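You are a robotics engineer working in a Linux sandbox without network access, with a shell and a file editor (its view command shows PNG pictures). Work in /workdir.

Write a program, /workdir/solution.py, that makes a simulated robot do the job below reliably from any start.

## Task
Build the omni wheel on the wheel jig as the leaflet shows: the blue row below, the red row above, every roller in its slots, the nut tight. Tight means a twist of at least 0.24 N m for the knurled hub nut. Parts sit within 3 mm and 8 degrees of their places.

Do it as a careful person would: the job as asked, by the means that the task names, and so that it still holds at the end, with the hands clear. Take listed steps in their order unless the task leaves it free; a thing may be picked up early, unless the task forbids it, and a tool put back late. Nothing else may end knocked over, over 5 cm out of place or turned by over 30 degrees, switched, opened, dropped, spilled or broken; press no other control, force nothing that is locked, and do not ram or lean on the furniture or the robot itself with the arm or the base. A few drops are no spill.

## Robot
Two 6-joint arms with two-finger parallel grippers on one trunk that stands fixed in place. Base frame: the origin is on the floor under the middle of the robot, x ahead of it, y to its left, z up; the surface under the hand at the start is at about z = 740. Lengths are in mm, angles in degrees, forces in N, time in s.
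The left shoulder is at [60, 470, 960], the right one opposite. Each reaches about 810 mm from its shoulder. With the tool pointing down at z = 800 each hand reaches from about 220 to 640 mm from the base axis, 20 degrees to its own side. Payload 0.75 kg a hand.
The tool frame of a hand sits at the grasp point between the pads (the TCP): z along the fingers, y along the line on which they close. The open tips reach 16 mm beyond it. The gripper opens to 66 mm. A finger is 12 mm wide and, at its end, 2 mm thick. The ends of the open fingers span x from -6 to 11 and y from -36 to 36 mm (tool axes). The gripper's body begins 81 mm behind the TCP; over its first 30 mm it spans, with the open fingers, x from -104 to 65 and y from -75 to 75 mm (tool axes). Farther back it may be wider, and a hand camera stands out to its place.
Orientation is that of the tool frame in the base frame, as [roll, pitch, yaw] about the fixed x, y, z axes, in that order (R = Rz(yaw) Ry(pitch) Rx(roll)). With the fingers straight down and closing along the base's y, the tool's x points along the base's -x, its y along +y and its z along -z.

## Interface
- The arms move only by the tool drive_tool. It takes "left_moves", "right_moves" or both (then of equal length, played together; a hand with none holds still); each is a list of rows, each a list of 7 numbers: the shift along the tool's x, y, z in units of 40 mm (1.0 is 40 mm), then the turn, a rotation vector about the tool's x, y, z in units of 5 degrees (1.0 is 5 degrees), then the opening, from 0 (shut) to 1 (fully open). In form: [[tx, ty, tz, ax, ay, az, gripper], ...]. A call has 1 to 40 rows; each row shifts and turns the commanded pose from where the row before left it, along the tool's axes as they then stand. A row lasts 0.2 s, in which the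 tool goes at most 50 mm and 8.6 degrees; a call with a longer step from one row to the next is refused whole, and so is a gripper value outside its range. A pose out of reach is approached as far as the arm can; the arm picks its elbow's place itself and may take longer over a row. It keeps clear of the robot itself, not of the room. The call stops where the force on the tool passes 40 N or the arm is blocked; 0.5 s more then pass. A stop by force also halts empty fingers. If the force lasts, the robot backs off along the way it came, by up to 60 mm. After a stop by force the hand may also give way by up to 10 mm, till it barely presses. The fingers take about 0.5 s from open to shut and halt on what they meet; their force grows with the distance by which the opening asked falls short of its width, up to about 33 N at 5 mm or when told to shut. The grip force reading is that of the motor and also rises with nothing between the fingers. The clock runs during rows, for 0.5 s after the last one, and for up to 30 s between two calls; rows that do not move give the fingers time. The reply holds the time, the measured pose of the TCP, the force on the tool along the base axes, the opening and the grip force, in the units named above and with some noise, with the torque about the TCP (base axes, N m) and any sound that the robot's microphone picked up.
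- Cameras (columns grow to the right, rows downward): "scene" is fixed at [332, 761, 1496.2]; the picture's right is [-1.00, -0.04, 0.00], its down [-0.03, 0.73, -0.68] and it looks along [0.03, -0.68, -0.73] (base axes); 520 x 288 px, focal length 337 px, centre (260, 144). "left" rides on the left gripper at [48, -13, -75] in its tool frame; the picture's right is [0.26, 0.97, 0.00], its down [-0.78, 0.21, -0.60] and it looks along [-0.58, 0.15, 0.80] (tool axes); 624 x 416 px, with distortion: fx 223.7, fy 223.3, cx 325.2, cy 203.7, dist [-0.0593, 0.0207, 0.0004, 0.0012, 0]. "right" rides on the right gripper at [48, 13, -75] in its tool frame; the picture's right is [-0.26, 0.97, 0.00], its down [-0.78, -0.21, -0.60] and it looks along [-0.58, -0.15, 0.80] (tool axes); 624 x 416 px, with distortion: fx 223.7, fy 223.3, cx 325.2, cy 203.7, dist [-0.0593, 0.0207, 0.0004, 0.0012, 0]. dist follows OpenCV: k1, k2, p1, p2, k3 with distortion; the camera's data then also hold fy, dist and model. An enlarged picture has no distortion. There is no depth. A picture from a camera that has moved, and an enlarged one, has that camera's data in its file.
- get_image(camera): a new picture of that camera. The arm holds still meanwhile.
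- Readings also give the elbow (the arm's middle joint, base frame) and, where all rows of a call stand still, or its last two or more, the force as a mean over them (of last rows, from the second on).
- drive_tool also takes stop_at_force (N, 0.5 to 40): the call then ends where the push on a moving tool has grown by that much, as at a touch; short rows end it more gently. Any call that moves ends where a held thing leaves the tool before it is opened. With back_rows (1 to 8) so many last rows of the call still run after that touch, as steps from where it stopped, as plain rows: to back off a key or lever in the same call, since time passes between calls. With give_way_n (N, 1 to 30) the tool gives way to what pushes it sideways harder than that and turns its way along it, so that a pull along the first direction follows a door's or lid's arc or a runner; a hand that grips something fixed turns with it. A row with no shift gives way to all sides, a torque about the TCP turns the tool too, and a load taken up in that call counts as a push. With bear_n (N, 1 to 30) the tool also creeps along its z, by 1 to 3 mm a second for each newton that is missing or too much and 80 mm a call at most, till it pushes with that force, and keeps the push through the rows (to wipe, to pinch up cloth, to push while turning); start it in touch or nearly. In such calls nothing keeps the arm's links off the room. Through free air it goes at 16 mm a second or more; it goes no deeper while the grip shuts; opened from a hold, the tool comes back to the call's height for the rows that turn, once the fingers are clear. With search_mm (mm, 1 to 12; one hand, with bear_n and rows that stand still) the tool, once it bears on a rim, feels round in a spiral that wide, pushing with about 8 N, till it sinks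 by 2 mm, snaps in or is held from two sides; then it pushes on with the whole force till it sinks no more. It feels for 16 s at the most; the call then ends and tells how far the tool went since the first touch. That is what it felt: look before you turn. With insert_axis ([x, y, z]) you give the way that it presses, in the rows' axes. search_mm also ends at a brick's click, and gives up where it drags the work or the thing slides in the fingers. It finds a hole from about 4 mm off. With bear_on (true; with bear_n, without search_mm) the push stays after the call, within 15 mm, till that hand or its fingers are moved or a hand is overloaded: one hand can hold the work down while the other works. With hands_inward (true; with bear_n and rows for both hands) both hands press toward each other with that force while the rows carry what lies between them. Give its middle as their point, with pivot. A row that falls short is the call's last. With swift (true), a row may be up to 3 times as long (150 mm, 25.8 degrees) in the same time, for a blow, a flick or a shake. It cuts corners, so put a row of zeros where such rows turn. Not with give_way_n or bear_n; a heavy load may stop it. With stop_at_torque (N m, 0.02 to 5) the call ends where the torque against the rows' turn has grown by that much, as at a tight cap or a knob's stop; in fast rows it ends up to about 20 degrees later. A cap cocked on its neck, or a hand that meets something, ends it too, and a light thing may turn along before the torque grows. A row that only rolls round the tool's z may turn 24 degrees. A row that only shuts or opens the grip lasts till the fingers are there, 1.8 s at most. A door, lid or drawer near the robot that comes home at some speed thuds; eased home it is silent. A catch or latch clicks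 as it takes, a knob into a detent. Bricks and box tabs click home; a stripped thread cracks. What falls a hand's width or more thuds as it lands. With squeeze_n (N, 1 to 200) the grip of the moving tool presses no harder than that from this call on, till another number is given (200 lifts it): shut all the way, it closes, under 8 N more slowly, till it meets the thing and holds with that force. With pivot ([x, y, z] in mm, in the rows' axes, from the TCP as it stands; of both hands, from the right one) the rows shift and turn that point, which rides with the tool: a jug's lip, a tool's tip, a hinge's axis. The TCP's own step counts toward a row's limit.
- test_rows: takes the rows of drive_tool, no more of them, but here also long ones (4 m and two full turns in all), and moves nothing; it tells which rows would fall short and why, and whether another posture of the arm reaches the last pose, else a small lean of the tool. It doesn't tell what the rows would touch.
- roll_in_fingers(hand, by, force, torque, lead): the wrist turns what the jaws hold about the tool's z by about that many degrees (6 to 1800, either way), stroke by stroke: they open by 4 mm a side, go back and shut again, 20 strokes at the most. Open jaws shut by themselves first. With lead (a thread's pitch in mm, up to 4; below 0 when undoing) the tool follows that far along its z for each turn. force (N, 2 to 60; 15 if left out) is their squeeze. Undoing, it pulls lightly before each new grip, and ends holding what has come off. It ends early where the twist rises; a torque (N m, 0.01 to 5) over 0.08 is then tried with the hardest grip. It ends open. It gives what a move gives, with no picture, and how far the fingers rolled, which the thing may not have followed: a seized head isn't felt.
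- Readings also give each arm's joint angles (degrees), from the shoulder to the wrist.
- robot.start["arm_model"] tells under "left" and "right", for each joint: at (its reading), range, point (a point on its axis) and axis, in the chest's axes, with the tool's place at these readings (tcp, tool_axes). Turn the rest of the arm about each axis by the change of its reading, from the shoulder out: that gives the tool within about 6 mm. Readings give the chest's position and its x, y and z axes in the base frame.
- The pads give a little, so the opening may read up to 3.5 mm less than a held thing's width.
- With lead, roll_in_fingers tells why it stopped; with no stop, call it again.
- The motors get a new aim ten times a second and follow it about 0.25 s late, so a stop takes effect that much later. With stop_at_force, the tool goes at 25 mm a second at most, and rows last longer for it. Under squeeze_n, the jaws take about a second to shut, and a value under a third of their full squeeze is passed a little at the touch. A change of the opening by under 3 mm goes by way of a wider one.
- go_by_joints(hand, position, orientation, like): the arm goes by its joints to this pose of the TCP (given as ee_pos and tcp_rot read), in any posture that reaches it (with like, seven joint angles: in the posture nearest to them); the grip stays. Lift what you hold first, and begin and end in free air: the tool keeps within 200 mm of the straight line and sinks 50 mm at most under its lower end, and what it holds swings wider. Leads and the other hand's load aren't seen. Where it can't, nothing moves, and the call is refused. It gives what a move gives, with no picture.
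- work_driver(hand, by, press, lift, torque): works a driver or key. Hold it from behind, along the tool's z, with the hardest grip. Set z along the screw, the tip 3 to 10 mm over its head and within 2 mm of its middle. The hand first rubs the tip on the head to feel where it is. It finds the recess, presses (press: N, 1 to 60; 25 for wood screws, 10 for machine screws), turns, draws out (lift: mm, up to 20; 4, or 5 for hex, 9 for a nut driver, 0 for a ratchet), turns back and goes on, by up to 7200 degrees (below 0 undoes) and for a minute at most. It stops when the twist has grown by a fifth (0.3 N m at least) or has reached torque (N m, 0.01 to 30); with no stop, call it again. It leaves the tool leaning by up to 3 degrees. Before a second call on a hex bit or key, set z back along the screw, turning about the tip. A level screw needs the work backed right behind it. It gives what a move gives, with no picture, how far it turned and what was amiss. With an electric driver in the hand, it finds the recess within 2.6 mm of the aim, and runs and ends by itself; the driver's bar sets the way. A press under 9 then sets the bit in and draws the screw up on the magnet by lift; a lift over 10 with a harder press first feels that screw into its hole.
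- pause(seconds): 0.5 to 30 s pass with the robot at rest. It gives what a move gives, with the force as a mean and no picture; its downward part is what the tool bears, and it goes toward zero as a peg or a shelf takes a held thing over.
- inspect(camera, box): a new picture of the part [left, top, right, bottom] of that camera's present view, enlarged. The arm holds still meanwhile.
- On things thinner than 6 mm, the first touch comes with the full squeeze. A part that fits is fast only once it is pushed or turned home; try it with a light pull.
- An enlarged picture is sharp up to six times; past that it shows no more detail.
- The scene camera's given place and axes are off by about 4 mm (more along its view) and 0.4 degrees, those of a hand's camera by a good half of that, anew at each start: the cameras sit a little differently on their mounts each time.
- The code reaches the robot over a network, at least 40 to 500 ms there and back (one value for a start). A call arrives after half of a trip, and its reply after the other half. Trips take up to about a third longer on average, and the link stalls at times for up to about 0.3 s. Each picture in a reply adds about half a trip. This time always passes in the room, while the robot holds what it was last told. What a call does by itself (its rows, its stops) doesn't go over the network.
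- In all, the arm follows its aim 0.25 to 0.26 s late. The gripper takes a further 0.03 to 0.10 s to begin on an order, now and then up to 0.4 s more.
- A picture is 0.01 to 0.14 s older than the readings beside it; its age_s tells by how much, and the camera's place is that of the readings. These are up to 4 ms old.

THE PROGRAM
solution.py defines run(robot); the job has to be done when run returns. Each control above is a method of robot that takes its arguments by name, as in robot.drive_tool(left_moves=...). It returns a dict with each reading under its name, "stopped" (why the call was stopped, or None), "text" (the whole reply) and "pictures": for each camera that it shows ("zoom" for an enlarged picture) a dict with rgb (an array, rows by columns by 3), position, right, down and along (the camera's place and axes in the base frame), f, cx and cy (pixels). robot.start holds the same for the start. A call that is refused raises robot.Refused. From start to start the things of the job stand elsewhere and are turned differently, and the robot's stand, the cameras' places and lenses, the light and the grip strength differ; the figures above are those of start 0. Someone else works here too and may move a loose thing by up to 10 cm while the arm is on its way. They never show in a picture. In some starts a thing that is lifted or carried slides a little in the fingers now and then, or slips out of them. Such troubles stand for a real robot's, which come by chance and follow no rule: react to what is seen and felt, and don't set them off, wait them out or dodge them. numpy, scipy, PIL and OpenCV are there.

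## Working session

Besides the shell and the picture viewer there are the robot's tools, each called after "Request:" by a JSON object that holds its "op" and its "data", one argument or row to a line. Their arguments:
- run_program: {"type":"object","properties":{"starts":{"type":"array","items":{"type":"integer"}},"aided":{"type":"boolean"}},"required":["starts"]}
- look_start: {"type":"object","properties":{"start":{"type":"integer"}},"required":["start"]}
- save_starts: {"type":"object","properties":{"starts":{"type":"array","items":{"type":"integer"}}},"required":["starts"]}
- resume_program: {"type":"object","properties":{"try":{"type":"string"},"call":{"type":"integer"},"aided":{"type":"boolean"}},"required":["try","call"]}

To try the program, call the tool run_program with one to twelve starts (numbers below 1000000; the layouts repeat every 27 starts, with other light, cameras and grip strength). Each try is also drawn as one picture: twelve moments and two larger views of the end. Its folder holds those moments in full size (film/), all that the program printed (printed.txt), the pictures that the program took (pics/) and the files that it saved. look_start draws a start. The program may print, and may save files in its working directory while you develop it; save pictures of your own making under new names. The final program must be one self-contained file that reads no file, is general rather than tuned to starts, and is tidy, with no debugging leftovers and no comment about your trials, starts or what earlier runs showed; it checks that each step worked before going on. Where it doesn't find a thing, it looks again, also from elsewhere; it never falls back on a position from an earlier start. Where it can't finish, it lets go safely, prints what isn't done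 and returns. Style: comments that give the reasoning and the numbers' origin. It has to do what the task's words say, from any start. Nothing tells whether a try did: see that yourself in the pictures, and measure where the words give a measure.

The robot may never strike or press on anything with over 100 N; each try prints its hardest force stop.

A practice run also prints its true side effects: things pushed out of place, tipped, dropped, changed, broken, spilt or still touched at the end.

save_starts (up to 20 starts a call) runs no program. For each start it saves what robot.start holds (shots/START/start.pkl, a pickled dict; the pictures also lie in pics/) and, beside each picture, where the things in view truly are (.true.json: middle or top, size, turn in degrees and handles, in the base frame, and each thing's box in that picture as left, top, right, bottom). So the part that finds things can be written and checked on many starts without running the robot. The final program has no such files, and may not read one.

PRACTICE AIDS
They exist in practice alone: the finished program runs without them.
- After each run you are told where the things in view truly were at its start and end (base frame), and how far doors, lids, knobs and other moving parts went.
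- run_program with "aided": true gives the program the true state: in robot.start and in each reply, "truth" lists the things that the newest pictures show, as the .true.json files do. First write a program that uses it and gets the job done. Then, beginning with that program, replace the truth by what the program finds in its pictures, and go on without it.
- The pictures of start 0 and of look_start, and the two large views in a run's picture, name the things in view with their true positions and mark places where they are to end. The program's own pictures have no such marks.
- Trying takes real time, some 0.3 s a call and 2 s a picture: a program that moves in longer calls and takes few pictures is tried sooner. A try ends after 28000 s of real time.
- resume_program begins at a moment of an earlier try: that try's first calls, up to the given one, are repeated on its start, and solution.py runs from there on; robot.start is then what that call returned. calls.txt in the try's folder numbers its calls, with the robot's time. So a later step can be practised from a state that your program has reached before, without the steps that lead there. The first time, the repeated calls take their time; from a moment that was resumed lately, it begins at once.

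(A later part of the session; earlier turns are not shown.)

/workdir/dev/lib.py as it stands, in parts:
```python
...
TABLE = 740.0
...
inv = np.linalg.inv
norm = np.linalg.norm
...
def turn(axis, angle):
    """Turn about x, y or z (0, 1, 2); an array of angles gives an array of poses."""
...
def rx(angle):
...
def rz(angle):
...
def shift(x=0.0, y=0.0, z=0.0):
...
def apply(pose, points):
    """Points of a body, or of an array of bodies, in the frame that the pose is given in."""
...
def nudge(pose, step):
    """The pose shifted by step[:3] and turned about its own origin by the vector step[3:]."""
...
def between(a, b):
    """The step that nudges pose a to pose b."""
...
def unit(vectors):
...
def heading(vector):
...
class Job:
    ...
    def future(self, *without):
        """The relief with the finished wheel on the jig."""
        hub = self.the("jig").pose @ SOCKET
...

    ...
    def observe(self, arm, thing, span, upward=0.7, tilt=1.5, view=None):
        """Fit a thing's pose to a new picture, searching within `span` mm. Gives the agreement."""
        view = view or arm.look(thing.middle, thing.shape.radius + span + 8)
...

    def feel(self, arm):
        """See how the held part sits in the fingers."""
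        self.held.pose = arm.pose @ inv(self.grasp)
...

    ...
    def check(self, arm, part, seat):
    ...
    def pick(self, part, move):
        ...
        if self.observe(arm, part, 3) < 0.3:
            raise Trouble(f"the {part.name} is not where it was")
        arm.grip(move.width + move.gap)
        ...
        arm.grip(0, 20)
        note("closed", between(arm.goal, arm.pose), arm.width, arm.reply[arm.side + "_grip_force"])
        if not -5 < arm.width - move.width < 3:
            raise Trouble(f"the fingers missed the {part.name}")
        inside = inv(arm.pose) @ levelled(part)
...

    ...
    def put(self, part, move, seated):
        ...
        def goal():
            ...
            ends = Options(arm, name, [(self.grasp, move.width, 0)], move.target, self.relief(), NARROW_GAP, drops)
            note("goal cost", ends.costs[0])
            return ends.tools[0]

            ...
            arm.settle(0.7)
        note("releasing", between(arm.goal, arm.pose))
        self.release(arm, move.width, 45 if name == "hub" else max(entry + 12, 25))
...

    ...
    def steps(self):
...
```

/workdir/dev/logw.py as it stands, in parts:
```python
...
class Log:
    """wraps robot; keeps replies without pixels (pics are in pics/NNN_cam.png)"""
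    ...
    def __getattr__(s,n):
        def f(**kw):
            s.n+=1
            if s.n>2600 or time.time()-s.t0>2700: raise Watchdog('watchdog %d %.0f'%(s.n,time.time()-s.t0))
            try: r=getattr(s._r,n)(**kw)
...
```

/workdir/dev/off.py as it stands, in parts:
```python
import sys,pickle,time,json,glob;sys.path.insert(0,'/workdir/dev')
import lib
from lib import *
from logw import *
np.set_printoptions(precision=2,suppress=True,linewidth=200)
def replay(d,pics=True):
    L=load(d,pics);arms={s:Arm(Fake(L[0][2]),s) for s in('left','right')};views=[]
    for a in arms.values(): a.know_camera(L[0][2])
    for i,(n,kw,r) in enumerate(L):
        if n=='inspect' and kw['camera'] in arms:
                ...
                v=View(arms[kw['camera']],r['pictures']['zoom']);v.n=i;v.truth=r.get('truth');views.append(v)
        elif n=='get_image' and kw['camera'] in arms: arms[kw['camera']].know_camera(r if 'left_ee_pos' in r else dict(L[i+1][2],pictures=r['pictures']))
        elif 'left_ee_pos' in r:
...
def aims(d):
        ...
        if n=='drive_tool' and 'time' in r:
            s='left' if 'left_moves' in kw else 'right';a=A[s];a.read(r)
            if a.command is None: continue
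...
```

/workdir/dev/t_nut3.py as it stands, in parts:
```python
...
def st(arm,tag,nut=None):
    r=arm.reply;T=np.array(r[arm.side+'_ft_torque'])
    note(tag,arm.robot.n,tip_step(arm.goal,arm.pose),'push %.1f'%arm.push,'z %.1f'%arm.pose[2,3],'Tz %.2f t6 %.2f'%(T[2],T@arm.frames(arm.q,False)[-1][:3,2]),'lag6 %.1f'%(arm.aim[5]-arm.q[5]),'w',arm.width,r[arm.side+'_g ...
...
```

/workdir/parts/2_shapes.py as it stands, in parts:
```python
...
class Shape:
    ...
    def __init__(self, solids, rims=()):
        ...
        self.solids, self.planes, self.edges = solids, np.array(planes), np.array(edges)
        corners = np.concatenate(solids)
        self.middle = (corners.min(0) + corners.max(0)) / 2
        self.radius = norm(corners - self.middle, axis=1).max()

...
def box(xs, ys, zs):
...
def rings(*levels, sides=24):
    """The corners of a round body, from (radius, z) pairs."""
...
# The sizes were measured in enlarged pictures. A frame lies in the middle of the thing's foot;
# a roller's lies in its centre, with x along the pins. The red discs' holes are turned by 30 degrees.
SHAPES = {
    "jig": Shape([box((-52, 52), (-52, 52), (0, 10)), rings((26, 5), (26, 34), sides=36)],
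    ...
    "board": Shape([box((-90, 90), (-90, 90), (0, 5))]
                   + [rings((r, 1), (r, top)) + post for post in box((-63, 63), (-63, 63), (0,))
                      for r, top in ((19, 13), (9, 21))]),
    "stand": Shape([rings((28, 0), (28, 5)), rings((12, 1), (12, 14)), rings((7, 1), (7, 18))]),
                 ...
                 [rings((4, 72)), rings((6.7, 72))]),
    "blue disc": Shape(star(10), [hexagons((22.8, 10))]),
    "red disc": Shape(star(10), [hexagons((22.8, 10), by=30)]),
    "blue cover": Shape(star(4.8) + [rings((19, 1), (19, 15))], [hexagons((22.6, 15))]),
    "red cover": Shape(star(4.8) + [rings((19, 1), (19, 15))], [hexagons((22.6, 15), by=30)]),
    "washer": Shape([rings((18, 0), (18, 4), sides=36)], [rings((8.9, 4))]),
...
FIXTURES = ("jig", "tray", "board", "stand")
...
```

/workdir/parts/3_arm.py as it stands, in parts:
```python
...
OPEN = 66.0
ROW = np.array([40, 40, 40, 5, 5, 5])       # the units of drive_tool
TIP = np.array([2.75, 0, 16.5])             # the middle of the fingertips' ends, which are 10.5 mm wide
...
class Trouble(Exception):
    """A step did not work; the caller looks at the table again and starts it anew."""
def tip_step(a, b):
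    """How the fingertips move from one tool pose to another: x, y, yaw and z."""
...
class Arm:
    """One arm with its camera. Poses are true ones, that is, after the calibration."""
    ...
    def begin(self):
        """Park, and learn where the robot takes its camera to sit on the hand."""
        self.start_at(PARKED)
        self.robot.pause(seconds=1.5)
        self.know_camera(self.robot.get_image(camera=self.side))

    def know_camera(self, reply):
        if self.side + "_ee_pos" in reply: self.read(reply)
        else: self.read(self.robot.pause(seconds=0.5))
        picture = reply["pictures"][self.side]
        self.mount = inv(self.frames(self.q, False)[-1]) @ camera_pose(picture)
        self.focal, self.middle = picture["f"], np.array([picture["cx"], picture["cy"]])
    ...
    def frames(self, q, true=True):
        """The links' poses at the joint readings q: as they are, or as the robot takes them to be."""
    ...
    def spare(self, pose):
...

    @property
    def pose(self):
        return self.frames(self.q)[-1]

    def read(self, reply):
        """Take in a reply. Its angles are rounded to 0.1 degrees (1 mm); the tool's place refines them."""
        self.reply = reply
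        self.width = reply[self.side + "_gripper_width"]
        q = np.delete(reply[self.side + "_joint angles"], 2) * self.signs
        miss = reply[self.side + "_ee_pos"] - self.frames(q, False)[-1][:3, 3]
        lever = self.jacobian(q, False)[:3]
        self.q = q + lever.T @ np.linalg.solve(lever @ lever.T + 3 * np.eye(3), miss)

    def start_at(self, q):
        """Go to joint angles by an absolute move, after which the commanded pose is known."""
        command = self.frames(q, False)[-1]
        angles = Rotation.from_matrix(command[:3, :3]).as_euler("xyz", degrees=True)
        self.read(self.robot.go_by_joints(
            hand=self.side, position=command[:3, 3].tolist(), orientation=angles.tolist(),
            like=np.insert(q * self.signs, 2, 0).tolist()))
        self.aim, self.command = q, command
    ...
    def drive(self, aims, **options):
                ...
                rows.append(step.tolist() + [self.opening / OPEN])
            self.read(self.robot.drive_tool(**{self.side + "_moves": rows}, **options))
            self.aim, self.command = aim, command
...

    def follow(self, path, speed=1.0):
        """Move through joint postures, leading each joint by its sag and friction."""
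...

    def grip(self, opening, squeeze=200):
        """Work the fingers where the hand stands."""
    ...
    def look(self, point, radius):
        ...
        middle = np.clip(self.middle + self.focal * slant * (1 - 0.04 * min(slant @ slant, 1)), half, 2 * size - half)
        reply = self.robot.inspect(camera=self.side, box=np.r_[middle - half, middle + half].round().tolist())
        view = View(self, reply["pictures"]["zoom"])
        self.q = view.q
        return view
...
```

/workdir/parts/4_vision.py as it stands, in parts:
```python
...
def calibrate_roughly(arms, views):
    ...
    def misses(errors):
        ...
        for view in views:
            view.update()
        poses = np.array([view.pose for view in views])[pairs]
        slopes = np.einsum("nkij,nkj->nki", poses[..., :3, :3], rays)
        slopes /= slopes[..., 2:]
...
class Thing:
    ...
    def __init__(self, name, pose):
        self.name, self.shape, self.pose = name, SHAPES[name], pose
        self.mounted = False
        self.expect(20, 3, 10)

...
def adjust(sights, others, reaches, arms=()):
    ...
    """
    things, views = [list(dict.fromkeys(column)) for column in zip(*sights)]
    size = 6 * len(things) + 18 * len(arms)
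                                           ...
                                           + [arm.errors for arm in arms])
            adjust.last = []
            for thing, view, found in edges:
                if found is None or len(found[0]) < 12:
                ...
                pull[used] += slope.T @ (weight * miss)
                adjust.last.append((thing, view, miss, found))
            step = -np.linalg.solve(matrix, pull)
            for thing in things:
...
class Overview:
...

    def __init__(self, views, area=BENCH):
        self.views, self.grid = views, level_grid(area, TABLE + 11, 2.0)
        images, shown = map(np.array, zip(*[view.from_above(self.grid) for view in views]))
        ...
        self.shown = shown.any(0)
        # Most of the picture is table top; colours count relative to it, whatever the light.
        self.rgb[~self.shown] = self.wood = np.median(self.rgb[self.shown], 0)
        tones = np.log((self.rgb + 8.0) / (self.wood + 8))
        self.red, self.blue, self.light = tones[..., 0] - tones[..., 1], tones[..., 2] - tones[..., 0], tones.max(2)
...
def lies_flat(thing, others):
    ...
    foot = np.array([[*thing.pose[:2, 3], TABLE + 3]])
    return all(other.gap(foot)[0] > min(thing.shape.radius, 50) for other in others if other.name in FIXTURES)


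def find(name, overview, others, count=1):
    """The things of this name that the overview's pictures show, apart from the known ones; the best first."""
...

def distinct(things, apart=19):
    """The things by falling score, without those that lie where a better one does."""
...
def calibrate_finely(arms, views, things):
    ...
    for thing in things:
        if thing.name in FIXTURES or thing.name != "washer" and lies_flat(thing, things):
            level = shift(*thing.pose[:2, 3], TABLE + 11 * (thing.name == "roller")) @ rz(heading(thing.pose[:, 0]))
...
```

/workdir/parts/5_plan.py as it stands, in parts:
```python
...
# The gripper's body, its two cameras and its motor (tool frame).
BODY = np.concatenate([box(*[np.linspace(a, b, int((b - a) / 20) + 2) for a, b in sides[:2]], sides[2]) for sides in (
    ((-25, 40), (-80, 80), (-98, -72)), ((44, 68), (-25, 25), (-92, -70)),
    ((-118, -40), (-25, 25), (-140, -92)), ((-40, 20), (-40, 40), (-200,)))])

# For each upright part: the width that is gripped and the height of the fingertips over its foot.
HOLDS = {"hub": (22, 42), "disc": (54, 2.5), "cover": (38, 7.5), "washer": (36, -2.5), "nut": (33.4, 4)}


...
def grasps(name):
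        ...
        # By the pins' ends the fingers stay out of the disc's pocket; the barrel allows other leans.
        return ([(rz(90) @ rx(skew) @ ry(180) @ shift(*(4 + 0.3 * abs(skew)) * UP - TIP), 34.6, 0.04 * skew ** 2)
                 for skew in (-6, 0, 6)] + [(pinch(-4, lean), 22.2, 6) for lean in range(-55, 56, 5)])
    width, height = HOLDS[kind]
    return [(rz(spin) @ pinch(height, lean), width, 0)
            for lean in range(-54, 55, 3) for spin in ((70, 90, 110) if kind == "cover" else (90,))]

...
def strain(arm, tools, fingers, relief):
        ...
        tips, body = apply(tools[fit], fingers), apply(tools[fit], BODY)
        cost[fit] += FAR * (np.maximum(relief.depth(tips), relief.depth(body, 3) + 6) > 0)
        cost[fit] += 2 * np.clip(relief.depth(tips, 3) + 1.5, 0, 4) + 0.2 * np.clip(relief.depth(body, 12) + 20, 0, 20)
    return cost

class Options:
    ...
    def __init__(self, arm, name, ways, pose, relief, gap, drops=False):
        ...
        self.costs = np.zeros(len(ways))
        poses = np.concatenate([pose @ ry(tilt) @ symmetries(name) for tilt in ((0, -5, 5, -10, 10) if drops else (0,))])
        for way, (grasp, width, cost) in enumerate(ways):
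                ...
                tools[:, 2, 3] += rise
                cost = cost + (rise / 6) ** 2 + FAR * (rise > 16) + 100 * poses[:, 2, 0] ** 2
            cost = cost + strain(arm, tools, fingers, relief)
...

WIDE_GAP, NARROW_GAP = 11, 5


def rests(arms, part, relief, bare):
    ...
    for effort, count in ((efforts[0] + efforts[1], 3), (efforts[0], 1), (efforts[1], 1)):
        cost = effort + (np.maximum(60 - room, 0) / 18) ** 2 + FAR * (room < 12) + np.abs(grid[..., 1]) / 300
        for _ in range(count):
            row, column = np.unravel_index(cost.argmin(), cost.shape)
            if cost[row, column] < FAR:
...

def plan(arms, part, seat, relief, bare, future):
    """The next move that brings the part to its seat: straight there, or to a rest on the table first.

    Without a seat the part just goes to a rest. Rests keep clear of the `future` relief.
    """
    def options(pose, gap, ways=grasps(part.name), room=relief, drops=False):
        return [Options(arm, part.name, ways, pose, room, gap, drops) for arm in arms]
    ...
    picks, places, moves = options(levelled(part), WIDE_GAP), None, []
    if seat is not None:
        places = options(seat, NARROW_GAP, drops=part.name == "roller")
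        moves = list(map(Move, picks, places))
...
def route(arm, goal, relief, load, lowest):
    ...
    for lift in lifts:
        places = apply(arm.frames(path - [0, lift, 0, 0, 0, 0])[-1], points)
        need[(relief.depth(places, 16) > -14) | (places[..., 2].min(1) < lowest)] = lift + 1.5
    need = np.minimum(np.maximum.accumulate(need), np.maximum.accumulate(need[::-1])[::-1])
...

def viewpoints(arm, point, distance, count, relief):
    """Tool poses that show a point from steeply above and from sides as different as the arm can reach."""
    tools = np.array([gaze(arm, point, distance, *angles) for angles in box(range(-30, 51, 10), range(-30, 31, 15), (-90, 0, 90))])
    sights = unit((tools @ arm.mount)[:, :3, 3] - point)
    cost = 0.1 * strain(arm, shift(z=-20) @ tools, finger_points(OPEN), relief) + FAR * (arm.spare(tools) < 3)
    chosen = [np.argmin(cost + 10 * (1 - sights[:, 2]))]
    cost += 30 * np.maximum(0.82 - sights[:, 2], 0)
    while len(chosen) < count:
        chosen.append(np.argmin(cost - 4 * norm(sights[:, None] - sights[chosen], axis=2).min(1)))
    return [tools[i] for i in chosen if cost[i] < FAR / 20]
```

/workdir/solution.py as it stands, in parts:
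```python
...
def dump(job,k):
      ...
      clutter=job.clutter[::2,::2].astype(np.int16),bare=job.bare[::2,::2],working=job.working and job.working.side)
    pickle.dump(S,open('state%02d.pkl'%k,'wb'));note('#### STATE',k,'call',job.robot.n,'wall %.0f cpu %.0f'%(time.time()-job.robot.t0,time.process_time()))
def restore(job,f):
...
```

```bash
cd /workdir && export OMP_NUM_THREADS=1
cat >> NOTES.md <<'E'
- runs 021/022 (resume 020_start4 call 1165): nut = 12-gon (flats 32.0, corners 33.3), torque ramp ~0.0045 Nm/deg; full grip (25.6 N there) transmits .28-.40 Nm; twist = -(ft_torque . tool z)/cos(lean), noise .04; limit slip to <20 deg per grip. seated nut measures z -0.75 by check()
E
cp -r parts dev/parts_v1
python - <<'E'
def sub(s,a,b):
    assert s.count(a)==1,(s.count(a),a)
    return s.replace(a,b)
# ---------------- arm
p='parts/3_arm.py';s=open(p).read()
s=sub(s,'''        self.robot.pause(seconds=1.5)
        self.know_camera(self.robot.get_image(camera=self.side))

    def know_camera(self, reply):
        if self.side + "_ee_pos" in reply: self.read(reply)
        else: self.read(self.robot.pause(seconds=0.5))
        picture = reply["pictures"][self.side]
''','''        self.pause(2.5)
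        self.know_camera(self.ask("get_image", camera=self.side)["pictures"][self.side])

    def know_camera(self, picture):
''')
s=sub(s,'''    def read(self, reply):''','''    @property
    def push(self):
        """With how many newtons the hand presses down: the shoulder gives a degree to 2.4 N m."""
        return (self.aim - self.q - self.lag(self.q, 1))[1] * 2400 / norm(self.pose[:2, 3] - self.shoulder[:2])

    @property
    def twist(self):
        """The clockwise torque on what is held (N m), from the last joint, which has hardly any friction."""
        return self.reply[self.side + "_ft_torque"] @ self.frames(self.q, False)[-1][:3, 2] / self.pose[2, 2]

    def ask(self, control, **arguments):
        try:
            return getattr(self.robot, control)(**arguments)
        except self.robot.Refused as refusal:
            raise Trouble(str(refusal)) from refusal

    def pause(self, seconds=0.5):
        self.read(self.ask("pause", seconds=seconds))

    def read(self, reply):''')
a=s.rindex('    @property\n    def push');b=s.index('    def follow(');s=s[:a]+s[b:]
s=sub(s,'''self.read(self.robot.go_by_joints(
            hand=self.side, position=command[:3, 3].tolist(), orientation=angles.tolist(),
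            like=''','''self.read(self.ask("go_by_joints", hand=self.side, position=command[:3, 3].tolist(),
                           orientation=angles.tolist(), like=''')
s=sub(s,'self.robot.drive_tool(**{','self.ask("drive_tool", **{')
s=sub(s,'''    def grip(self''','''    def rise(self, height):
        """Lift the fingertips straight up from where they are; the wrist keeps its trim."""
        aim = self.aim.copy()
        aim[1] = (self.q + self.lag(self.q, -1))[1]
        path = [self.above(self.pose, rise) for rise in np.linspace(0, height, int(height / 6) + 2)]
        self.goal = self.frames(path[-1])[-1]
        self.drive([aim + q - self.q for q in path])

    def grip(self''')
s=sub(s,'''        reply = self.robot.inspect(camera=self.side, box=np.r_[middle - half, middle + half].round().tolist())
        view = View(self, reply["pictures"]["zoom"])
''','''        return self.view(np.r_[middle - half, middle + half].round().tolist())

    def view(self, part):
        view = View(self, self.ask("inspect", camera=self.side, box=part)["pictures"]["zoom"])
''')
open(p,'w').write(s)

# ---------------- shapes
p='parts/2_shapes.py';s=open(p).read()
s=sub(s,'''for post in box((-63, 63), (-63, 63), (0,))
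                      for r, top''','''for post in POSTS for r, top''')
s=sub(s,'''SHAPES = {''','''POSTS = box((-63, 63), (-63, 63), (0,))
SHAPES = {''')
s=sub(s,'''        corners = np.concatenate(solids)
        self.middle = (corners.min(0) + corners.max(0)) / 2
        self.radius = norm(corners - self.middle, axis=1).max()''','''        self.corners = np.concatenate(solids)
        self.middle = (self.corners.min(0) + self.corners.max(0)) / 2
        self.radius = norm(self.corners - self.middle, axis=1).max()''')
open(p,'w').write(s)

# ---------------- vision
p='parts/4_vision.py';s=open(p).read()
s=sub(s,"            adjust.last = []\n","")
s=sub(s,"                adjust.last.append((thing, view, miss, found))\n","")
s=sub(s,'''                view.update()
    return matrix
''','''                view.update()
''')
s=sub(s,'''    things, views = [list(dict.fromkeys(column))''','''    if not sights:
        return
    things, views = [list(dict.fromkeys(column))''')
s=sub(s,'''    def __init__(self, views, area=BENCH):
        self.views, self.grid = views, level_grid(area, TABLE + 11, 2.0)''','''    def __init__(self, views, bare=True):
        self.views, self.grid = views, level_grid(BENCH, TABLE + 11, 2.0)''')
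s=sub(s,'''        # Most of the picture is table top; colours count relative to it, whatever the light.
        self.rgb[~self.shown] = self.wood = np.median(self.rgb[self.shown], 0)
        tones = np.log((self.rgb + 8.0) / (self.wood + 8))''','''        # Colours count relative to that of the bare table, whatever the light.
        self.rgb[~self.shown] = wood = np.median(self.rgb[self.shown & bare], 0)
        tones = np.log((self.rgb + 8.0) / (wood + 8))''')
a=s.index('def find(');b=s.index('def distinct(')
s=s[:a]+'''def guesses(name, overview, others, turns, tries):
    """Poses on the table that are worth a try, each with the heights that the thing may lie above it."""
    poses = overview.likely_poses(name, turns, tries)
    ring = [shift(*place) for place in box(*[np.arange(-48, 49, 12)] * 2, [0]) if norm(place) > 20]
    if name == "roller":    # On the jig's black plate a roller has no contrast in the overview.
        poses += [other.pose @ place for other in others if other.name == "jig" for place in ring]
    taken = [(other.middle, other.shape.radius * 0.45) for other in others
             if (name in FIXTURES) >= (other.name in ("tray", "board", "stand"))]
    if name in ("hub", "washer", "nut"):    # The board's posts have much the same rings.
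        taken += [(post, 20) for other in others if other.name == "board" for post in apply(other.pose, POSTS)]
    for pose in poses:
        if all(norm(place[:2] - pose[:2, 3]) > radius for place, radius in taken):
            rises = {0} if name in FIXTURES else {0, min(round(ground(others, pose[:3, 3]) - TABLE), 13)}
            yield pose, sorted(rises | ({14} if name == "washer" else {4, 8, 13} if " " in name else set()))
    # A part that missed its seat may lie on what has been built.
    wheel = [other for other in others if other.mounted or other.name == "jig"]
    if wheel and name not in FIXTURES:
        top = max(wheel, key=lambda other: other.pose[2, 3] * (other.name != "roller"))
        if name == "roller" and top.name != "jig":
            yield from ((top.pose @ place, (7, 10, 13, 17, 21)) for place in ring if norm(place[:2, 3]) < 50)
        elif name != "roller" and (name == "hub") == (top.name == "jig"):
            for angle in turns[::3] if " " in name else (0,):
                yield top.pose @ rz(angle), np.arange(4, TABLE + 104 - top.pose[2, 3], 2)


def find(name, overview, others, count=1):
    """The things of this name that the overview's pictures show, apart from the known ones; the best first."""
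    tries, symmetry, step = SEARCH[name.split()[-1]]
    turns, trials, found = np.arange(0, symmetry, step), [], []
    spins = (-step, 0, step) if name in FIXTURES or " " in name else turns
    spins = box([0], [0], np.r_[spins, np.add(spins, 90)] if name == "jig" else spins)
    for pose, rises in guesses(name, overview, others, turns, tries):
        thing = Thing(name, shift(z=11 * (name == "roller" and rises[0] == 0)) @ pose)
        views = best_views(overview.views, thing.middle, 8 if name in FIXTURES else 5)
        if len(views) > 1:
            thing.score = seek(thing, views, (), 7, rises, spins, 2.2 if thing.shape.radius > 45 else 1.4)
            if all(norm(thing.middle - other.middle) > 15 for other in others if other.name == name):
                trials.append(thing)
    for thing in distinct(trials, 9)[:2 * count + 4]:
        views = best_views(overview.views, thing.middle, 10)
        if lies_flat(thing, others):
            thing.expect(20, 2, 1)
        else:
            seek(thing, views[:5], others, 2, (-4, -2, 0, 2, 4), box((-7, 0, 7), (-7, 0, 7), [0]))
            thing.expect(20, 4, 8)
        adjust([(thing, view) for view in views], others, (3, 2, 1.5))
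        thing.score = agreement(thing, views, others)[0]
        found.append(thing)
    return distinct(found)


'''+s[b:]
s=sub(s,'''    return all(other.gap(foot)[0] > min(thing.shape.radius, 50) for other in others if other.name in FIXTURES)''','''    return thing.name in FIXTURES or thing.name != "washer" and all(
        other.gap(foot)[0] > min(thing.shape.radius, 50) for other in others if other.name in FIXTURES)''')
s=sub(s,'''if thing.name in FIXTURES or thing.name != "washer" and lies_flat(thing, things):''','''if lies_flat(thing, things):''')
s=sub(s,"        self.mounted = False\n","        self.mounted, self.score = False, 0\n")
open(p,'w').write(s)

# ---------------- plan
p='parts/5_plan.py';s=open(p).read()
s=sub(s,'''BODY = np.concatenate([box(*[np.linspace(a, b, int((b - a) / 20) + 2) for a, b in sides[:2]], sides[2]) for sides in (
    ((-25, 40), (-80, 80), (-98, -72)), ((44, 68), (-25, 25), (-92, -70)),
    ((-118, -40), (-25, 25), (-140, -92)), ((-40, 20), (-40, 40), (-200,)))])
''','''BLOCKS = (((-25, 40), (-80, 80), (-98, -72)), ((44, 68), (-25, 25), (-92, -70)),
          ((-118, -40), (-25, 25), (-140, -92)), ((-40, 20), (-40, 40), (-200,)))
BODY = np.concatenate([box(*[np.linspace(a, b, int((b - a) / 20) + 2) for a, b in (xs, ys)], zs) for xs, ys, zs in BLOCKS])
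BODY_CORNERS = np.concatenate([box(*block) for block in BLOCKS])


def near_trunk(arm, q):
    """Whether the robot would refuse these postures: test_rows puts its own base at x < 180, z < 860."""
    body = apply(arm.frames(q, False)[-1], BODY_CORNERS)
    return ((body[..., 0] < 185) & (body[..., 2] < 875)).any(-1)

''')
s=sub(s,"shift(*(4 + 0.3 * abs(skew))","shift(*(3 + 0.3 * abs(skew))")
s=sub(s,'''    width, height = HOLDS[kind]
    return [(rz(spin) @ pinch(height, lean), width, 0)
''','''    width, *heights = HOLDS[kind]
    return [(rz(spin) @ pinch(height, lean), width, 10 * rank) for rank, height in enumerate(heights)
''')
s=sub(s,'''over its foot.
HOLDS''','''over its foot.
# The washer's second height serves where it lies on the table instead of its stand.
HOLDS''')
s=sub(s,'"washer": (36, -2.5)','"washer": (36, -2.5, 1.5)')
s=sub(s,'''        cost[fit] += FAR * (np.maximum(relief.depth(tips), relief.depth(body, 3) + 6) > 0)
''','''        cost[fit] += FAR * (np.maximum(relief.depth(tips), relief.depth(body, 3) + 6) > 0)
        cost[fit] += FAR * near_trunk(arm, arm.joints(tools[fit]))
''')
s=sub(s,"(0, -5, 5, -10, 10) if drops","range(-15, 16, 5) if drops")
s=sub(s,"cost + (rise / 6) ** 2 + FAR * (rise > 16) + 100 * poses[:, 2, 0] ** 2","cost + (rise / 6) ** 2 + FAR * (rise > 19) + (poses[:, 2, 0] / 0.1) ** 2 + (poses[:, 2, 0] / 0.15) ** 4")
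s=sub(s,"+ FAR * (room < 12) + np.abs(grid[..., 1]) / 300\n","+ FAR * (room < 12) + np.abs(grid[..., 1]) / 300\n        cost += (np.maximum(340 - grid[..., 0], 0) / 20) ** 2       # away from the trunk and the table's edge\n")
s=sub(s,"def plan(arms, part, seat, relief, bare, future):","def plan(arms, part, seat, relief, bare, future, failures):")
s=sub(s,'''Rests keep clear of the `future` relief.
''','''Rests keep clear of the `future` relief.
    After repeated failures chance has a say, so that another grasp gets its turn.
''')
s=sub(s,'''    if seat is not None:
        places =''','''    for end in picks:
        end.costs += 30 * (failures > 1) * (DICE.random(len(end.costs)) < 0.7)
    if seat is not None:
        places =''')
s=sub(s,"WIDE_GAP, NARROW_GAP = 11, 5\n","WIDE_GAP, NARROW_GAP = 11, 5\nDICE = np.random.default_rng(0)\n")
s=sub(s,'''        places = apply(arm.frames(path - [0, lift, 0, 0, 0, 0])[-1], points)
        need[(relief.depth(places, 16) > -14) | (places[..., 2].min(1) < lowest)] = lift + 1.5''','''        raised = path - [0, lift, 0, 0, 0, 0]
        places = apply(arm.frames(raised)[-1], points)
        need[(relief.depth(places, 16) > -14) | (places[..., 2].min(1) < lowest) | near_trunk(arm, raised)] = lift + 1.5''')
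a=s.index('def viewpoints(')
s=s[:a]+'''def viewpoints(arm, point, distance, count, relief):
    """Tool poses with a free sight of a point, from steeply above and from sides as different as the arm can reach."""
    choices = box(range(-30, 51, 10), range(-30, 31, 15), (-90, 0, 90))
    tools = np.array([gaze(arm, point, distance * farther, *angles) for farther in (1, 1.4) for angles in choices])
    sights = (tools @ arm.mount)[:, :3, 3] - point
    cost = 0.1 * strain(arm, shift(z=-20) @ tools, finger_points(OPEN), relief) + FAR * (arm.spare(tools) < 3)
    cost += 3 * norm(sights, axis=1) / distance
    sights = unit(sights)
    cost += 4 * (relief.depth(point + sights[:, None] * np.arange(25, 90, 8)[:, None], 8) > 0)
    chosen = [np.argmin(cost + 10 * (1 - sights[:, 2]))]
    cost += 30 * np.maximum(0.82 - sights[:, 2], 0)
    while len(chosen) < count:
        cost[chosen] += 10
        chosen.append(np.argmin(cost - 4 * norm(sights[:, None] - sights[chosen], axis=2).min(1)))
    return [tools[i] for i in chosen if cost[i] < FAR / 15]


def best_stroke(arm, nut, relief):
    """The longest easy turn about the nut's axis: its cost, the first tool pose in the nut's frame, its angle.

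    Where the jig is too far for an upright hand, the leaning hand swings round the nut like a spanner.
    """
    strokes = []
    for lean in range(-54, 55, 3):
        ways = rz(np.arange(360, -241, -5)) @ pinch(HOLDS["nut"][1], lean)
        cost = strain(arm, nut @ ways, finger_points(HOLDS["nut"][0] + WIDE_GAP), relief)
        cost[1:] += FAR * (np.abs(np.diff(arm.joints(nut @ ways), axis=0)).max(1) > 30)
        for angle in range(45, 241, 15):
            worst = np.lib.stride_tricks.sliding_window_view(cost, angle // 5 + 1).max(1)
            strokes.append((worst.min() + 1000 / angle, ways[worst.argmin()], angle))
    return min(strokes, key=lambda stroke: stroke[0])
'''
open(p,'w').write(s)
E
cat > parts/6_job.py <<'E'


# ------------------------------------------------------------------- the job

# The leaflet's steps: a part, what it goes on, and its seat there. The heights add up the parts'
# thicknesses from the hub's flange. The nut first rests on the stud's end, THREAD above the washer.
STACK = {"blue disc": shift(z=10), "blue cover": shift(z=20), "red disc": shift(z=35) @ rz(30),
         "red cover": shift(z=45) @ rz(30), "washer": shift(z=60), "nut": shift(z=71.5)}
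SOCKET = shift(z=28) @ rz(30)
POCKETS = rz(np.arange(6) * 60) @ shift(39, 0, 7) @ rz(90)
STEPS = [("hub", "jig", SOCKET)] + [step for name, seat in STACK.items() for step in
                                    [(name, "hub", seat)] + [("roller", name, pocket) for pocket in POCKETS if "disc" in name]]
THREAD, PITCH = 7.5, 1.5
# Twists in N m: a free nut reads under 0.1. The aim lies above the task's measure by thrice the reading's noise.
BEARING, TIGHT, AIMED_TWIST = 0.15, 0.24, 0.36


class Job:
    def __init__(self, robot):
        self.arms = [Arm(robot, "left"), Arm(robot, "right")]
        self.things, self.steps, self.twist = [], list(STEPS), 0
        self.held = self.grasp = self.working = None      # the grasp is the tool's pose in the held part's frame
        self.clutter, self.bare = level_grid(BENCH, TABLE, 1)[..., 2].copy(), True

    def the(self, name):
        return next(thing for thing in self.things if thing.name == name)

    def loose(self, *names):
        return [thing for thing in self.things if thing.name in names and not thing.mounted]

    def lack(self, name):
        """How many things of this name are still to be found."""
        return (12 if name == "roller" else 1) - sum(thing.name == name for thing in self.things)

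    def relief(self, *without):
        return Relief(self.clutter, [thing for thing in self.things if thing not in (*without, self.held)])

    def future(self, *without):
        """The relief with the finished wheel on the jig."""
        hub = self.the("jig").pose @ SOCKET
        wheel = [Thing(name, hub @ seat) for name, seat in STACK.items()] + [Thing("hub", hub)]
        return Relief(self.relief(*without).maps[0], wheel)

    def travel(self, arm, goal, lowest=TABLE):
        """Go to a posture over everything on the way; the other arm makes room first."""
        if self.working not in (None, arm):
            self.travel(self.working, PARKED, TABLE + 120)
        self.working = arm
        load = apply(inv(self.grasp), self.held.shape.corners[::3]) if self.held else BODY[:0]
        arm.follow(route(arm, goal, self.relief(), load, lowest), 0.6 if self.held else 1)
        arm.start_at(arm.aim)       # relative rows let the commanded pose drift by millimetres

    # ---- looking

    def scan(self):
        """Pictures of the whole work place, a wide and a narrow one from each pose."""
        views = []
        for arm in self.arms[::-1]:
            for pose in survey_poses(arm):
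                self.travel(arm, arm.joints(pose))
                views += [arm.view([0, 0, 624, 416]), arm.view([156, 0, 468, 208])]
        return views

    def look_around(self, point, distance, radius, count):
        arm, views = min(self.arms, key=lambda arm: norm(arm.shoulder - point)), []
        for tool in viewpoints(arm, point, distance, count, self.relief()):
            self.travel(arm, arm.joints(tool), TABLE + 90)
            views.append(arm.look(point, radius))
        return views

    def examine(self, part):
        """Whether close pictures show the part about where it is taken to be; they refine its pose and the wheel's."""
        near = norm(part.middle[:2] - self.the("jig").middle[:2]) < 55
        views = self.look_around(part.middle, 190, 72 if near else part.shape.radius + 25, 3)
        group = [thing for thing in self.things if near and (thing.mounted or thing.name == "jig") and thing is not part]
        for thing in [*group, part]:
            thing.expect(2, 2, 3 if thing.mounted else 6)
        adjust(list(itertools.product([*group, part], views)), [*self.things, part], (3, 2, 1.2, 0.8))
        part.score = agreement(part, views, self.things, 0.5)[0]
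        note("examined", self.working.robot.n, part.name, part.middle, part.score, len(views))
        return part.score > (0.25 if part.name == "roller" else 0.4)

    def gather(self, overview, names, sure=1):
        """Add the lacking things of these names; finds that agree less than `sure` must stand a close look."""
        finds = [thing for name in names if self.lack(name) for thing in find(name, overview, self.things, self.lack(name))]
        for thing in distinct(finds):
            if self.lack(thing.name) and thing.score > 0.2 and (thing.score > sure or self.examine(thing)):
                self.things.append(thing)
                note("found", thing.name, thing.middle, thing.score)
                if thing.name == "washer" and abs(thing.pose[2, 3] - TABLE - 14) < 2.5:
                    self.things.append(Thing("stand", shift(*thing.pose[:2, 3], TABLE)))

    def survey(self):
        """Find everything and calibrate the arms, each by means of the other, from large things to small."""
        views = []
        for _ in range(3):
            views += self.scan()
            calibrate_roughly(self.arms, views)
            self.things, overview = [], Overview(views[::2])
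            for names in (["jig"], ["tray"], ["board"], ["blue disc", "red disc", "blue cover", "red cover"]):
                self.gather(overview, names, 0)
            if not self.lack("jig") and len(self.things) > 4:
                break
        else:
            raise Trouble("the jig and the discs are not to be seen")
        calibrate_finely(self.arms, views, self.things)
        overview = Overview(views)
        self.clutter, self.bare = surroundings(overview, self.things)
        self.gather(overview, ["hub", "washer", "nut"], 0.45)
        self.gather(overview, ["roller"], 0.4)
        calibrate_finely(self.arms, views, [thing for thing in self.things if thing.name != "stand"])
        self.clutter, self.bare = surroundings(overview, self.things)

    def search(self, name, place=None):
        """Look for a lost part round a place, and failing that all over the table."""
        bare = (self.bare & (self.relief().maps[0] <= TABLE))[::2, ::2]
        if place is not None:
            views = self.look_around(np.array([*np.clip(place[:2], (320, -420), (680, 560)), TABLE]), 280, 170, 5)
            if views:
                self.gather(Overview(views, bare), [name])
        if self.lack(name):
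            self.gather(Overview(self.scan(), bare), [name])

    def observe(self, arm, thing, span):
        """Fit a thing's pose to a new picture, searching within `span` mm. Gives the agreement."""
        view, before = arm.look(thing.middle, thing.shape.radius + span + 8), thing.pose
        if span:
            seek(thing, [view], self.things, span, [0], [(0, 0, 0)], 1.0)
        thing.expect(5, 0.7, 1.5)
        adjust([(thing, view)], self.things, (2, 1.2, 0.8))
        score = agreement(thing, [view], self.things, 0.5)[0]
        note("saw", arm.robot.n, thing.name, between(before, thing.pose), score)
        if score < 0.2:
            thing.pose = before
        return score

    def feel(self, arm):
        """See how the held part sits in the fingers."""
        part = self.held
        view = arm.look(apply(arm.pose @ inv(self.grasp), part.shape.middle), part.shape.radius + 8)
        fits = []
        for slid in (False, True):
            part.pose = view.tool @ inv(self.grasp)
            if slid:
                seek(part, [view], (), 6, range(-8, 5, 2), np.outer(range(-24, 25, 6), view.tool[:3, 1]), 1.2)
            part.expect(1.5, 1.5, 5)
            adjust([(part, view)], (), (3, 2, 1.2, 0.8))
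            fits.append((agreement(part, [view], (), 0.5)[0] - 0.05 * slid, part.pose))
            if fits[0][0] > 0.4:
                break
        score, part.pose = max(fits, key=lambda fit: fit[0])
        note("in hand", arm.robot.n, between(inv(self.grasp), inv(view.tool) @ part.pose), [100 * fit[0] for fit in fits], (inv(view.tool) @ part.pose)[:3, 3], arm.width)
        if score < 0.2:
            raise Trouble(f"the {part.name} has shifted in the fingers")
        self.grasp = inv(part.pose) @ view.tool
        # No picture shows a round part's spin, so it counts as square to the hand.
        if part.name == "roller":
            self.grasp = rx(np.degrees(np.arctan2(-self.grasp[1, 2], -self.grasp[2, 2]))) @ self.grasp
        elif part.name in ("washer", "nut"):
            self.grasp = rz(-heading(self.grasp[:, 1])) @ self.grasp

    # ---- handling

    def lower(self, arm, goal, heights, across=0.8):
        """Come down through these heights over the goal, but no farther once something bears the hand."""
        for height in heights:
            arm.creep(shift(z=height) @ goal, across)
            note("  at", height, tip_step(arm.goal, arm.pose), between(arm.goal, arm.pose)[3:5], arm.push)
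            if arm.push > 6 and tip_step(arm.goal, arm.pose)[3] > 4:
                break

    def pick(self, part, move):
        arm, grasp = move.arm, inv(levelled(part)) @ move.pick
        above = apply(part.pose, part.shape.corners)[:, 2].max() - apply(move.pick, TIP)[2] + 16
        self.travel(arm, arm.joints(shift(z=above) @ move.pick @ shift(z=-60)), TABLE + 90)
        if self.observe(arm, part, 10) < 0.2:
            raise Trouble(f"the {part.name} is not where it was")
        arm.follow([arm.above(levelled(part) @ grasp, above + rise) for rise in (22, 11, 0)], 0.4)
        if self.observe(arm, part, 3) < 0.25:
            raise Trouble(f"the {part.name} is not where it was")
        tool = levelled(part) @ grasp
        if part.name == "washer" and apply(grasp, TIP)[2] > 0:
            tool = shift(z=-3) @ tool       # the tips shut along the table
        arm.grip(move.width + move.gap)
        self.lower(arm, tool, [above - 8])
        arm.settle(1.2)
        self.lower(arm, tool, [*np.arange(above - 16, 9, -9), 6, 2.5, 0])
        arm.settle(0.8, 1.2)
        note("closing", tip_step(arm.goal, arm.pose), arm.push)
        arm.grip(0, 20)
        note("closed", tip_step(arm.goal, arm.pose), arm.width, arm.reply[arm.side + "_grip_force"])
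        if not -4.5 < arm.width - move.width < 2:
            raise Trouble(f"the fingers missed the {part.name}")
        inside = inv(arm.pose) @ levelled(part)
        inside[1, 3] = inv(grasp)[1, 3]       # the fingers centre what they shut on
        self.held, self.grasp = part, inv(inside)
        arm.rise(max(self.relief().depth(part.pose[None, :3, 3]), 8) + 18)      # off whatever it is threaded on
        self.feel(arm)

    def ending(self, arm, target, drops=False):
        """The cost of putting the held part down at a target as it now sits in the fingers, and the tool's pose."""
        ends = Options(arm, self.held.name, [(self.grasp, arm.width + 1, 0)], target, self.relief(), NARROW_GAP, drops)
        return ends.costs[0], ends.tools[0]

    def put(self, arm, target, holder=None):
        """Bring the held part to a target, on the table or on its holder, and let go."""
        part, drops = self.held, holder is not None and self.held.name == "roller"
        # Fingers that reach below the part let it go that much higher.
        for rise in (0, 2, 4, 6):
            cost, tool = self.ending(arm, shift(z=rise) @ target, drops)
            if cost < FAR:
                break
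        else:
            raise Trouble(f"the {part.name} cannot be put down as it is held")
        note("goal cost", cost, rise)
        aimed, entry = tool @ inv(self.grasp), 0
        if holder and not drops:
            entry = max(apply(holder.pose, holder.shape.corners)[:, 2].max() - aimed[2, 3], 0)
        self.travel(arm, arm.above(tool, entry + 40))
        arm.follow([arm.above(tool, entry + rise) for rise in (28, 18)], 0.3)
        self.feel(arm)
        if drops:       # The hub has play in its socket, so the disc may have turned.
            before = holder.pose
            self.observe(arm, holder, 0)
            aimed = holder.pose @ inv(before) @ aimed
        tool = aimed @ self.grasp
        if norm(between(arm.goal, tool)[3:5]) > 3 + entry / 20:
            arm.follow([arm.above(tool, entry + rise) for rise in (40, 28, 18)], 0.3)
        self.lower(arm, tool, entry + np.array([11, 7, 4]))
        arm.settle(0.8)
        if entry > 20:      # The stud leaves room for one more trim before the hexagon begins.
            self.lower(arm, tool, entry - np.array([3, 9]))
            arm.settle(0.8)
            entry -= 13
        self.lower(arm, tool, np.linspace(entry + 4, 0, int(entry / 7) + 3)[1:], 0.4 if entry else 0.8)
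        arm.settle(3 if entry else 0.8, 1.5)
        note("releasing", tip_step(tool, arm.pose), between(tool, arm.pose)[3:5], arm.push)
        part.pose = min(target @ symmetries(part.name), key=lambda pose: norm(between(pose, aimed)))
        self.let_go(arm)

    def let_go(self, arm):
        """Open a little, rise over all that is round the fingers, and only then open wide."""
        self.held = None
        arm.grip(arm.width + 1 + NARROW_GAP)
        arm.rise(np.clip(self.relief().depth(apply(arm.pose, [TIP]), 12), 15, 70) + 14)
        arm.opening = OPEN

    def back_off(self):
        """After a trouble: set down what the hand may still hold, and get it into free air."""
        arm = self.working
        for last in (False, False, True):
            try:
                arm.pause()
                if self.held and arm.width > 10 and not last:
                    arm.rise(np.clip(self.relief().depth(apply(arm.pose, [TIP]), 12), 0, 70) + 25)
                    arm.start_at(arm.aim)
                    spots = rests(self.arms, self.held, self.future(), self.bare)
                    self.put(arm, min(spots, key=lambda spot: self.ending(arm, shift(z=4) @ spot)[0]))
                else:
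                    self.let_go(arm)
                    arm.start_at(arm.aim)
                return
            except Trouble as trouble:
                print(f"While backing off: {trouble}.")

    def carry(self, part, holder, seat, failures):
        """One move of a part toward its seat on the holder, or without these to a rest. Tells whether it worked."""
        # The fingers reach below the washer, so it is let go a little above its seat.
        target = holder and holder.pose @ seat @ shift(z=3.5 * (part.name == "washer"))
        move = plan(self.arms, part, target, self.relief(part), self.bare, self.future(part), failures)
        note("== plan", move.arm.robot.n, part.name, part.middle, move.arm.side, move.cost, move.width, move.target is target, np.degrees(np.arccos(-0.99999 * np.array([move.pick[2, 2], move.place[2, 2]]))))
        try:
            if move.cost >= FAR:
                raise Trouble(f"no hand can get at the {part.name}")
            self.pick(part, move)
            self.put(move.arm, move.target, holder if move.target is target else None)
            if move.target is target:
                part.pose = part.pose @ shift(z=-3.5 * (part.name == "washer"))
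                if not (self.examine(part) and sits(part, holder.pose @ seat)):
                    raise Trouble(f"the {part.name} is not in its seat")
            return True
        except Trouble as trouble:
            note("TROUBLE", move.arm.robot.n, trouble, self.working.pose[:3, 3])
            print(f"Looking again: {trouble}.")
            if self.held:
                part.pose = move.arm.pose @ inv(self.grasp)
            self.back_off()
            self.things.remove(part)
            self.search(part.name, part.middle)
            return False

    def easiest(self, part, relief):
        return [Options(arm, part.name, grasps(part.name), levelled(part), relief, WIDE_GAP) for arm in self.arms]

    def clear_jig(self):
        """Move away the small parts that the growing wheel would make hard to take."""
        def in_the_way(part):
            now, later = [min(end.costs.min() for end in self.easiest(part, relief))
                          for relief in (self.relief(part), self.future(part))]
            return later > min(now + 8, 22) and norm(part.middle - self.the("jig").middle) < 150

        failures = 0
        for _ in range(10):
            parts = list(filter(in_the_way, self.loose("roller", "nut")))
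            if not parts:
                break
            failures += not self.carry(parts[failures % len(parts)], None, None, failures)

    def choose(self, parts, seat):
        """The roller that suits a pocket best; one that has strayed onto the wheel goes first."""
        places = [Options(arm, "roller", grasps("roller"), seat, self.relief(*parts), NARROW_GAP, True) for arm in self.arms]

        def cost(part):
            picks = self.easiest(part, self.relief(part))
            least = min(end.costs.min() for end in picks)
            return (min(move.cost for move in map(Move, picks, places)) - 0.7 * min(least, 20) + FAR * (least >= FAR)
                    - 4 * FAR * (part.middle[2] > TABLE + 40))
        return min(parts, key=cost)

    def mount(self, name, holder, seat):
        failures = 0
        for _ in range(12):
            if not self.loose(name):
                self.search(name, holder.middle)
            parts = self.loose(name)
            if not parts:
                raise Trouble(f"no {name} is to be seen")
            for part in parts:
                if sits(part, holder.pose @ seat):
                    part.mounted = True
                    return
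            part = self.choose(parts, holder.pose @ seat) if name == "roller" else parts[0]
            failures += not self.carry(part, holder, seat, failures)
        raise Trouble(f"the {name} does not go into its seat")

    def turn_nut(self, arm, tool, first, last, gap):
        """One stroke from one angle to another, with the nut `gap` above the washer. Gives the angle reached.

        The twist rises over the last 70 degrees or so. Fingers that slip on the knurl roll the nut
        sideways and would tip the wheel, so the steps get short and end where the twist rises no more.
        """
        angle, peak = first, (-1, first)
        while angle < last and self.twist < AIMED_TWIST and (self.twist < BEARING or angle - peak[1] < 20):
            step = min(5 if self.twist > BEARING else 15 if gap - angle * PITCH / 360 < 1.5 else 60, last - angle)
            arm.follow(arm.joints(tool(np.linspace(angle, angle + step, int(step / 6) + 2)[1:])))
            angle, twists = angle + step, [arm.twist]
            while len(twists) < 3 and np.mean(twists) > max(self.twist, BEARING):
                arm.pause()
                twists.append(arm.twist)
            peak = max(peak, (np.mean(twists), angle))
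            self.twist = max(self.twist, peak[0])
            note("  turn", angle, np.multiply(twists, 100), tip_step(arm.goal, arm.pose), arm.width, arm.reply[arm.side + "_grip_force"])
        return angle

    def screw_down(self, nut, hub):
        """Run the nut down and tighten it, stroke by stroke, with the hardest grip."""
        seat = shift(*nut.pose[:2, 3], (hub.pose @ STACK["nut"])[2, 3] - THREAD)
        strokes = {arm: best_stroke(arm, seat, self.relief(nut)) for arm in self.arms}
        arm = min(strokes, key=lambda arm: strokes[arm][0])
        cost, grasp, span = strokes[arm]
        note("== stroke", arm.robot.n, arm.side, cost, span, np.degrees(np.arccos(-0.99999 * grasp[2, 2])))
        if cost >= FAR:
            raise Trouble("no hand can turn the nut")
        gap, width, tries = nut.pose[2, 3] - seat[2, 3], HOLDS["nut"][0], 0

        def tool(angle, rise=0):
            return shift(z=max(gap, 0) + rise) @ seat @ rz(-angle) @ grasp

        self.travel(arm, arm.above(tool(0), 45))
        arm.opening = width + WIDE_GAP
        arm.follow([arm.above(tool(0), rise) for rise in (30, 16)], 0.3)
        arm.settle(1.5)
        self.lower(arm, tool(0), (10, 4))
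        # The thread may take a turn or two to catch.
        while gap > -4 * PITCH:
            arm.creep(tool(8 * (tries % 4)))
            arm.settle(1.2, 1.5)
            arm.grip(0)
            if abs(arm.width - width) > 4:
                raise Trouble("the fingers missed the nut")
            angle = self.turn_nut(arm, tool, 8 * (tries % 4), span, gap)
            gap -= angle * PITCH / 360
            tries += self.twist > BEARING
            if self.twist > AIMED_TWIST or tries == 8 or tries >= 4 and self.twist > (TIGHT + AIMED_TWIST) / 2:
                break
            # Each new try on the tight nut meets the knurl at another angle.
            arm.grip(width + WIDE_GAP)
            arm.start_at(arm.aim)
            back = arm.joints(tool(np.linspace(angle, 8 * (tries % 4), int(angle / 12) + 2), 9))
            arm.follow([*back, arm.above(tool(8 * (tries % 4)), 4)])
        nut.pose = shift(z=max(gap, 0) if self.twist > BEARING else THREAD) @ seat
        self.let_go(arm)

    def tighten(self):
        nut, hub = self.the("nut"), self.the("hub")
        for _ in range(3):
            try:
                self.screw_down(nut, hub)
            except Trouble as trouble:
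                note("TROUBLE", self.working.robot.n, trouble, self.working.pose[:3, 3])
                print(f"Looking again: {trouble}.")
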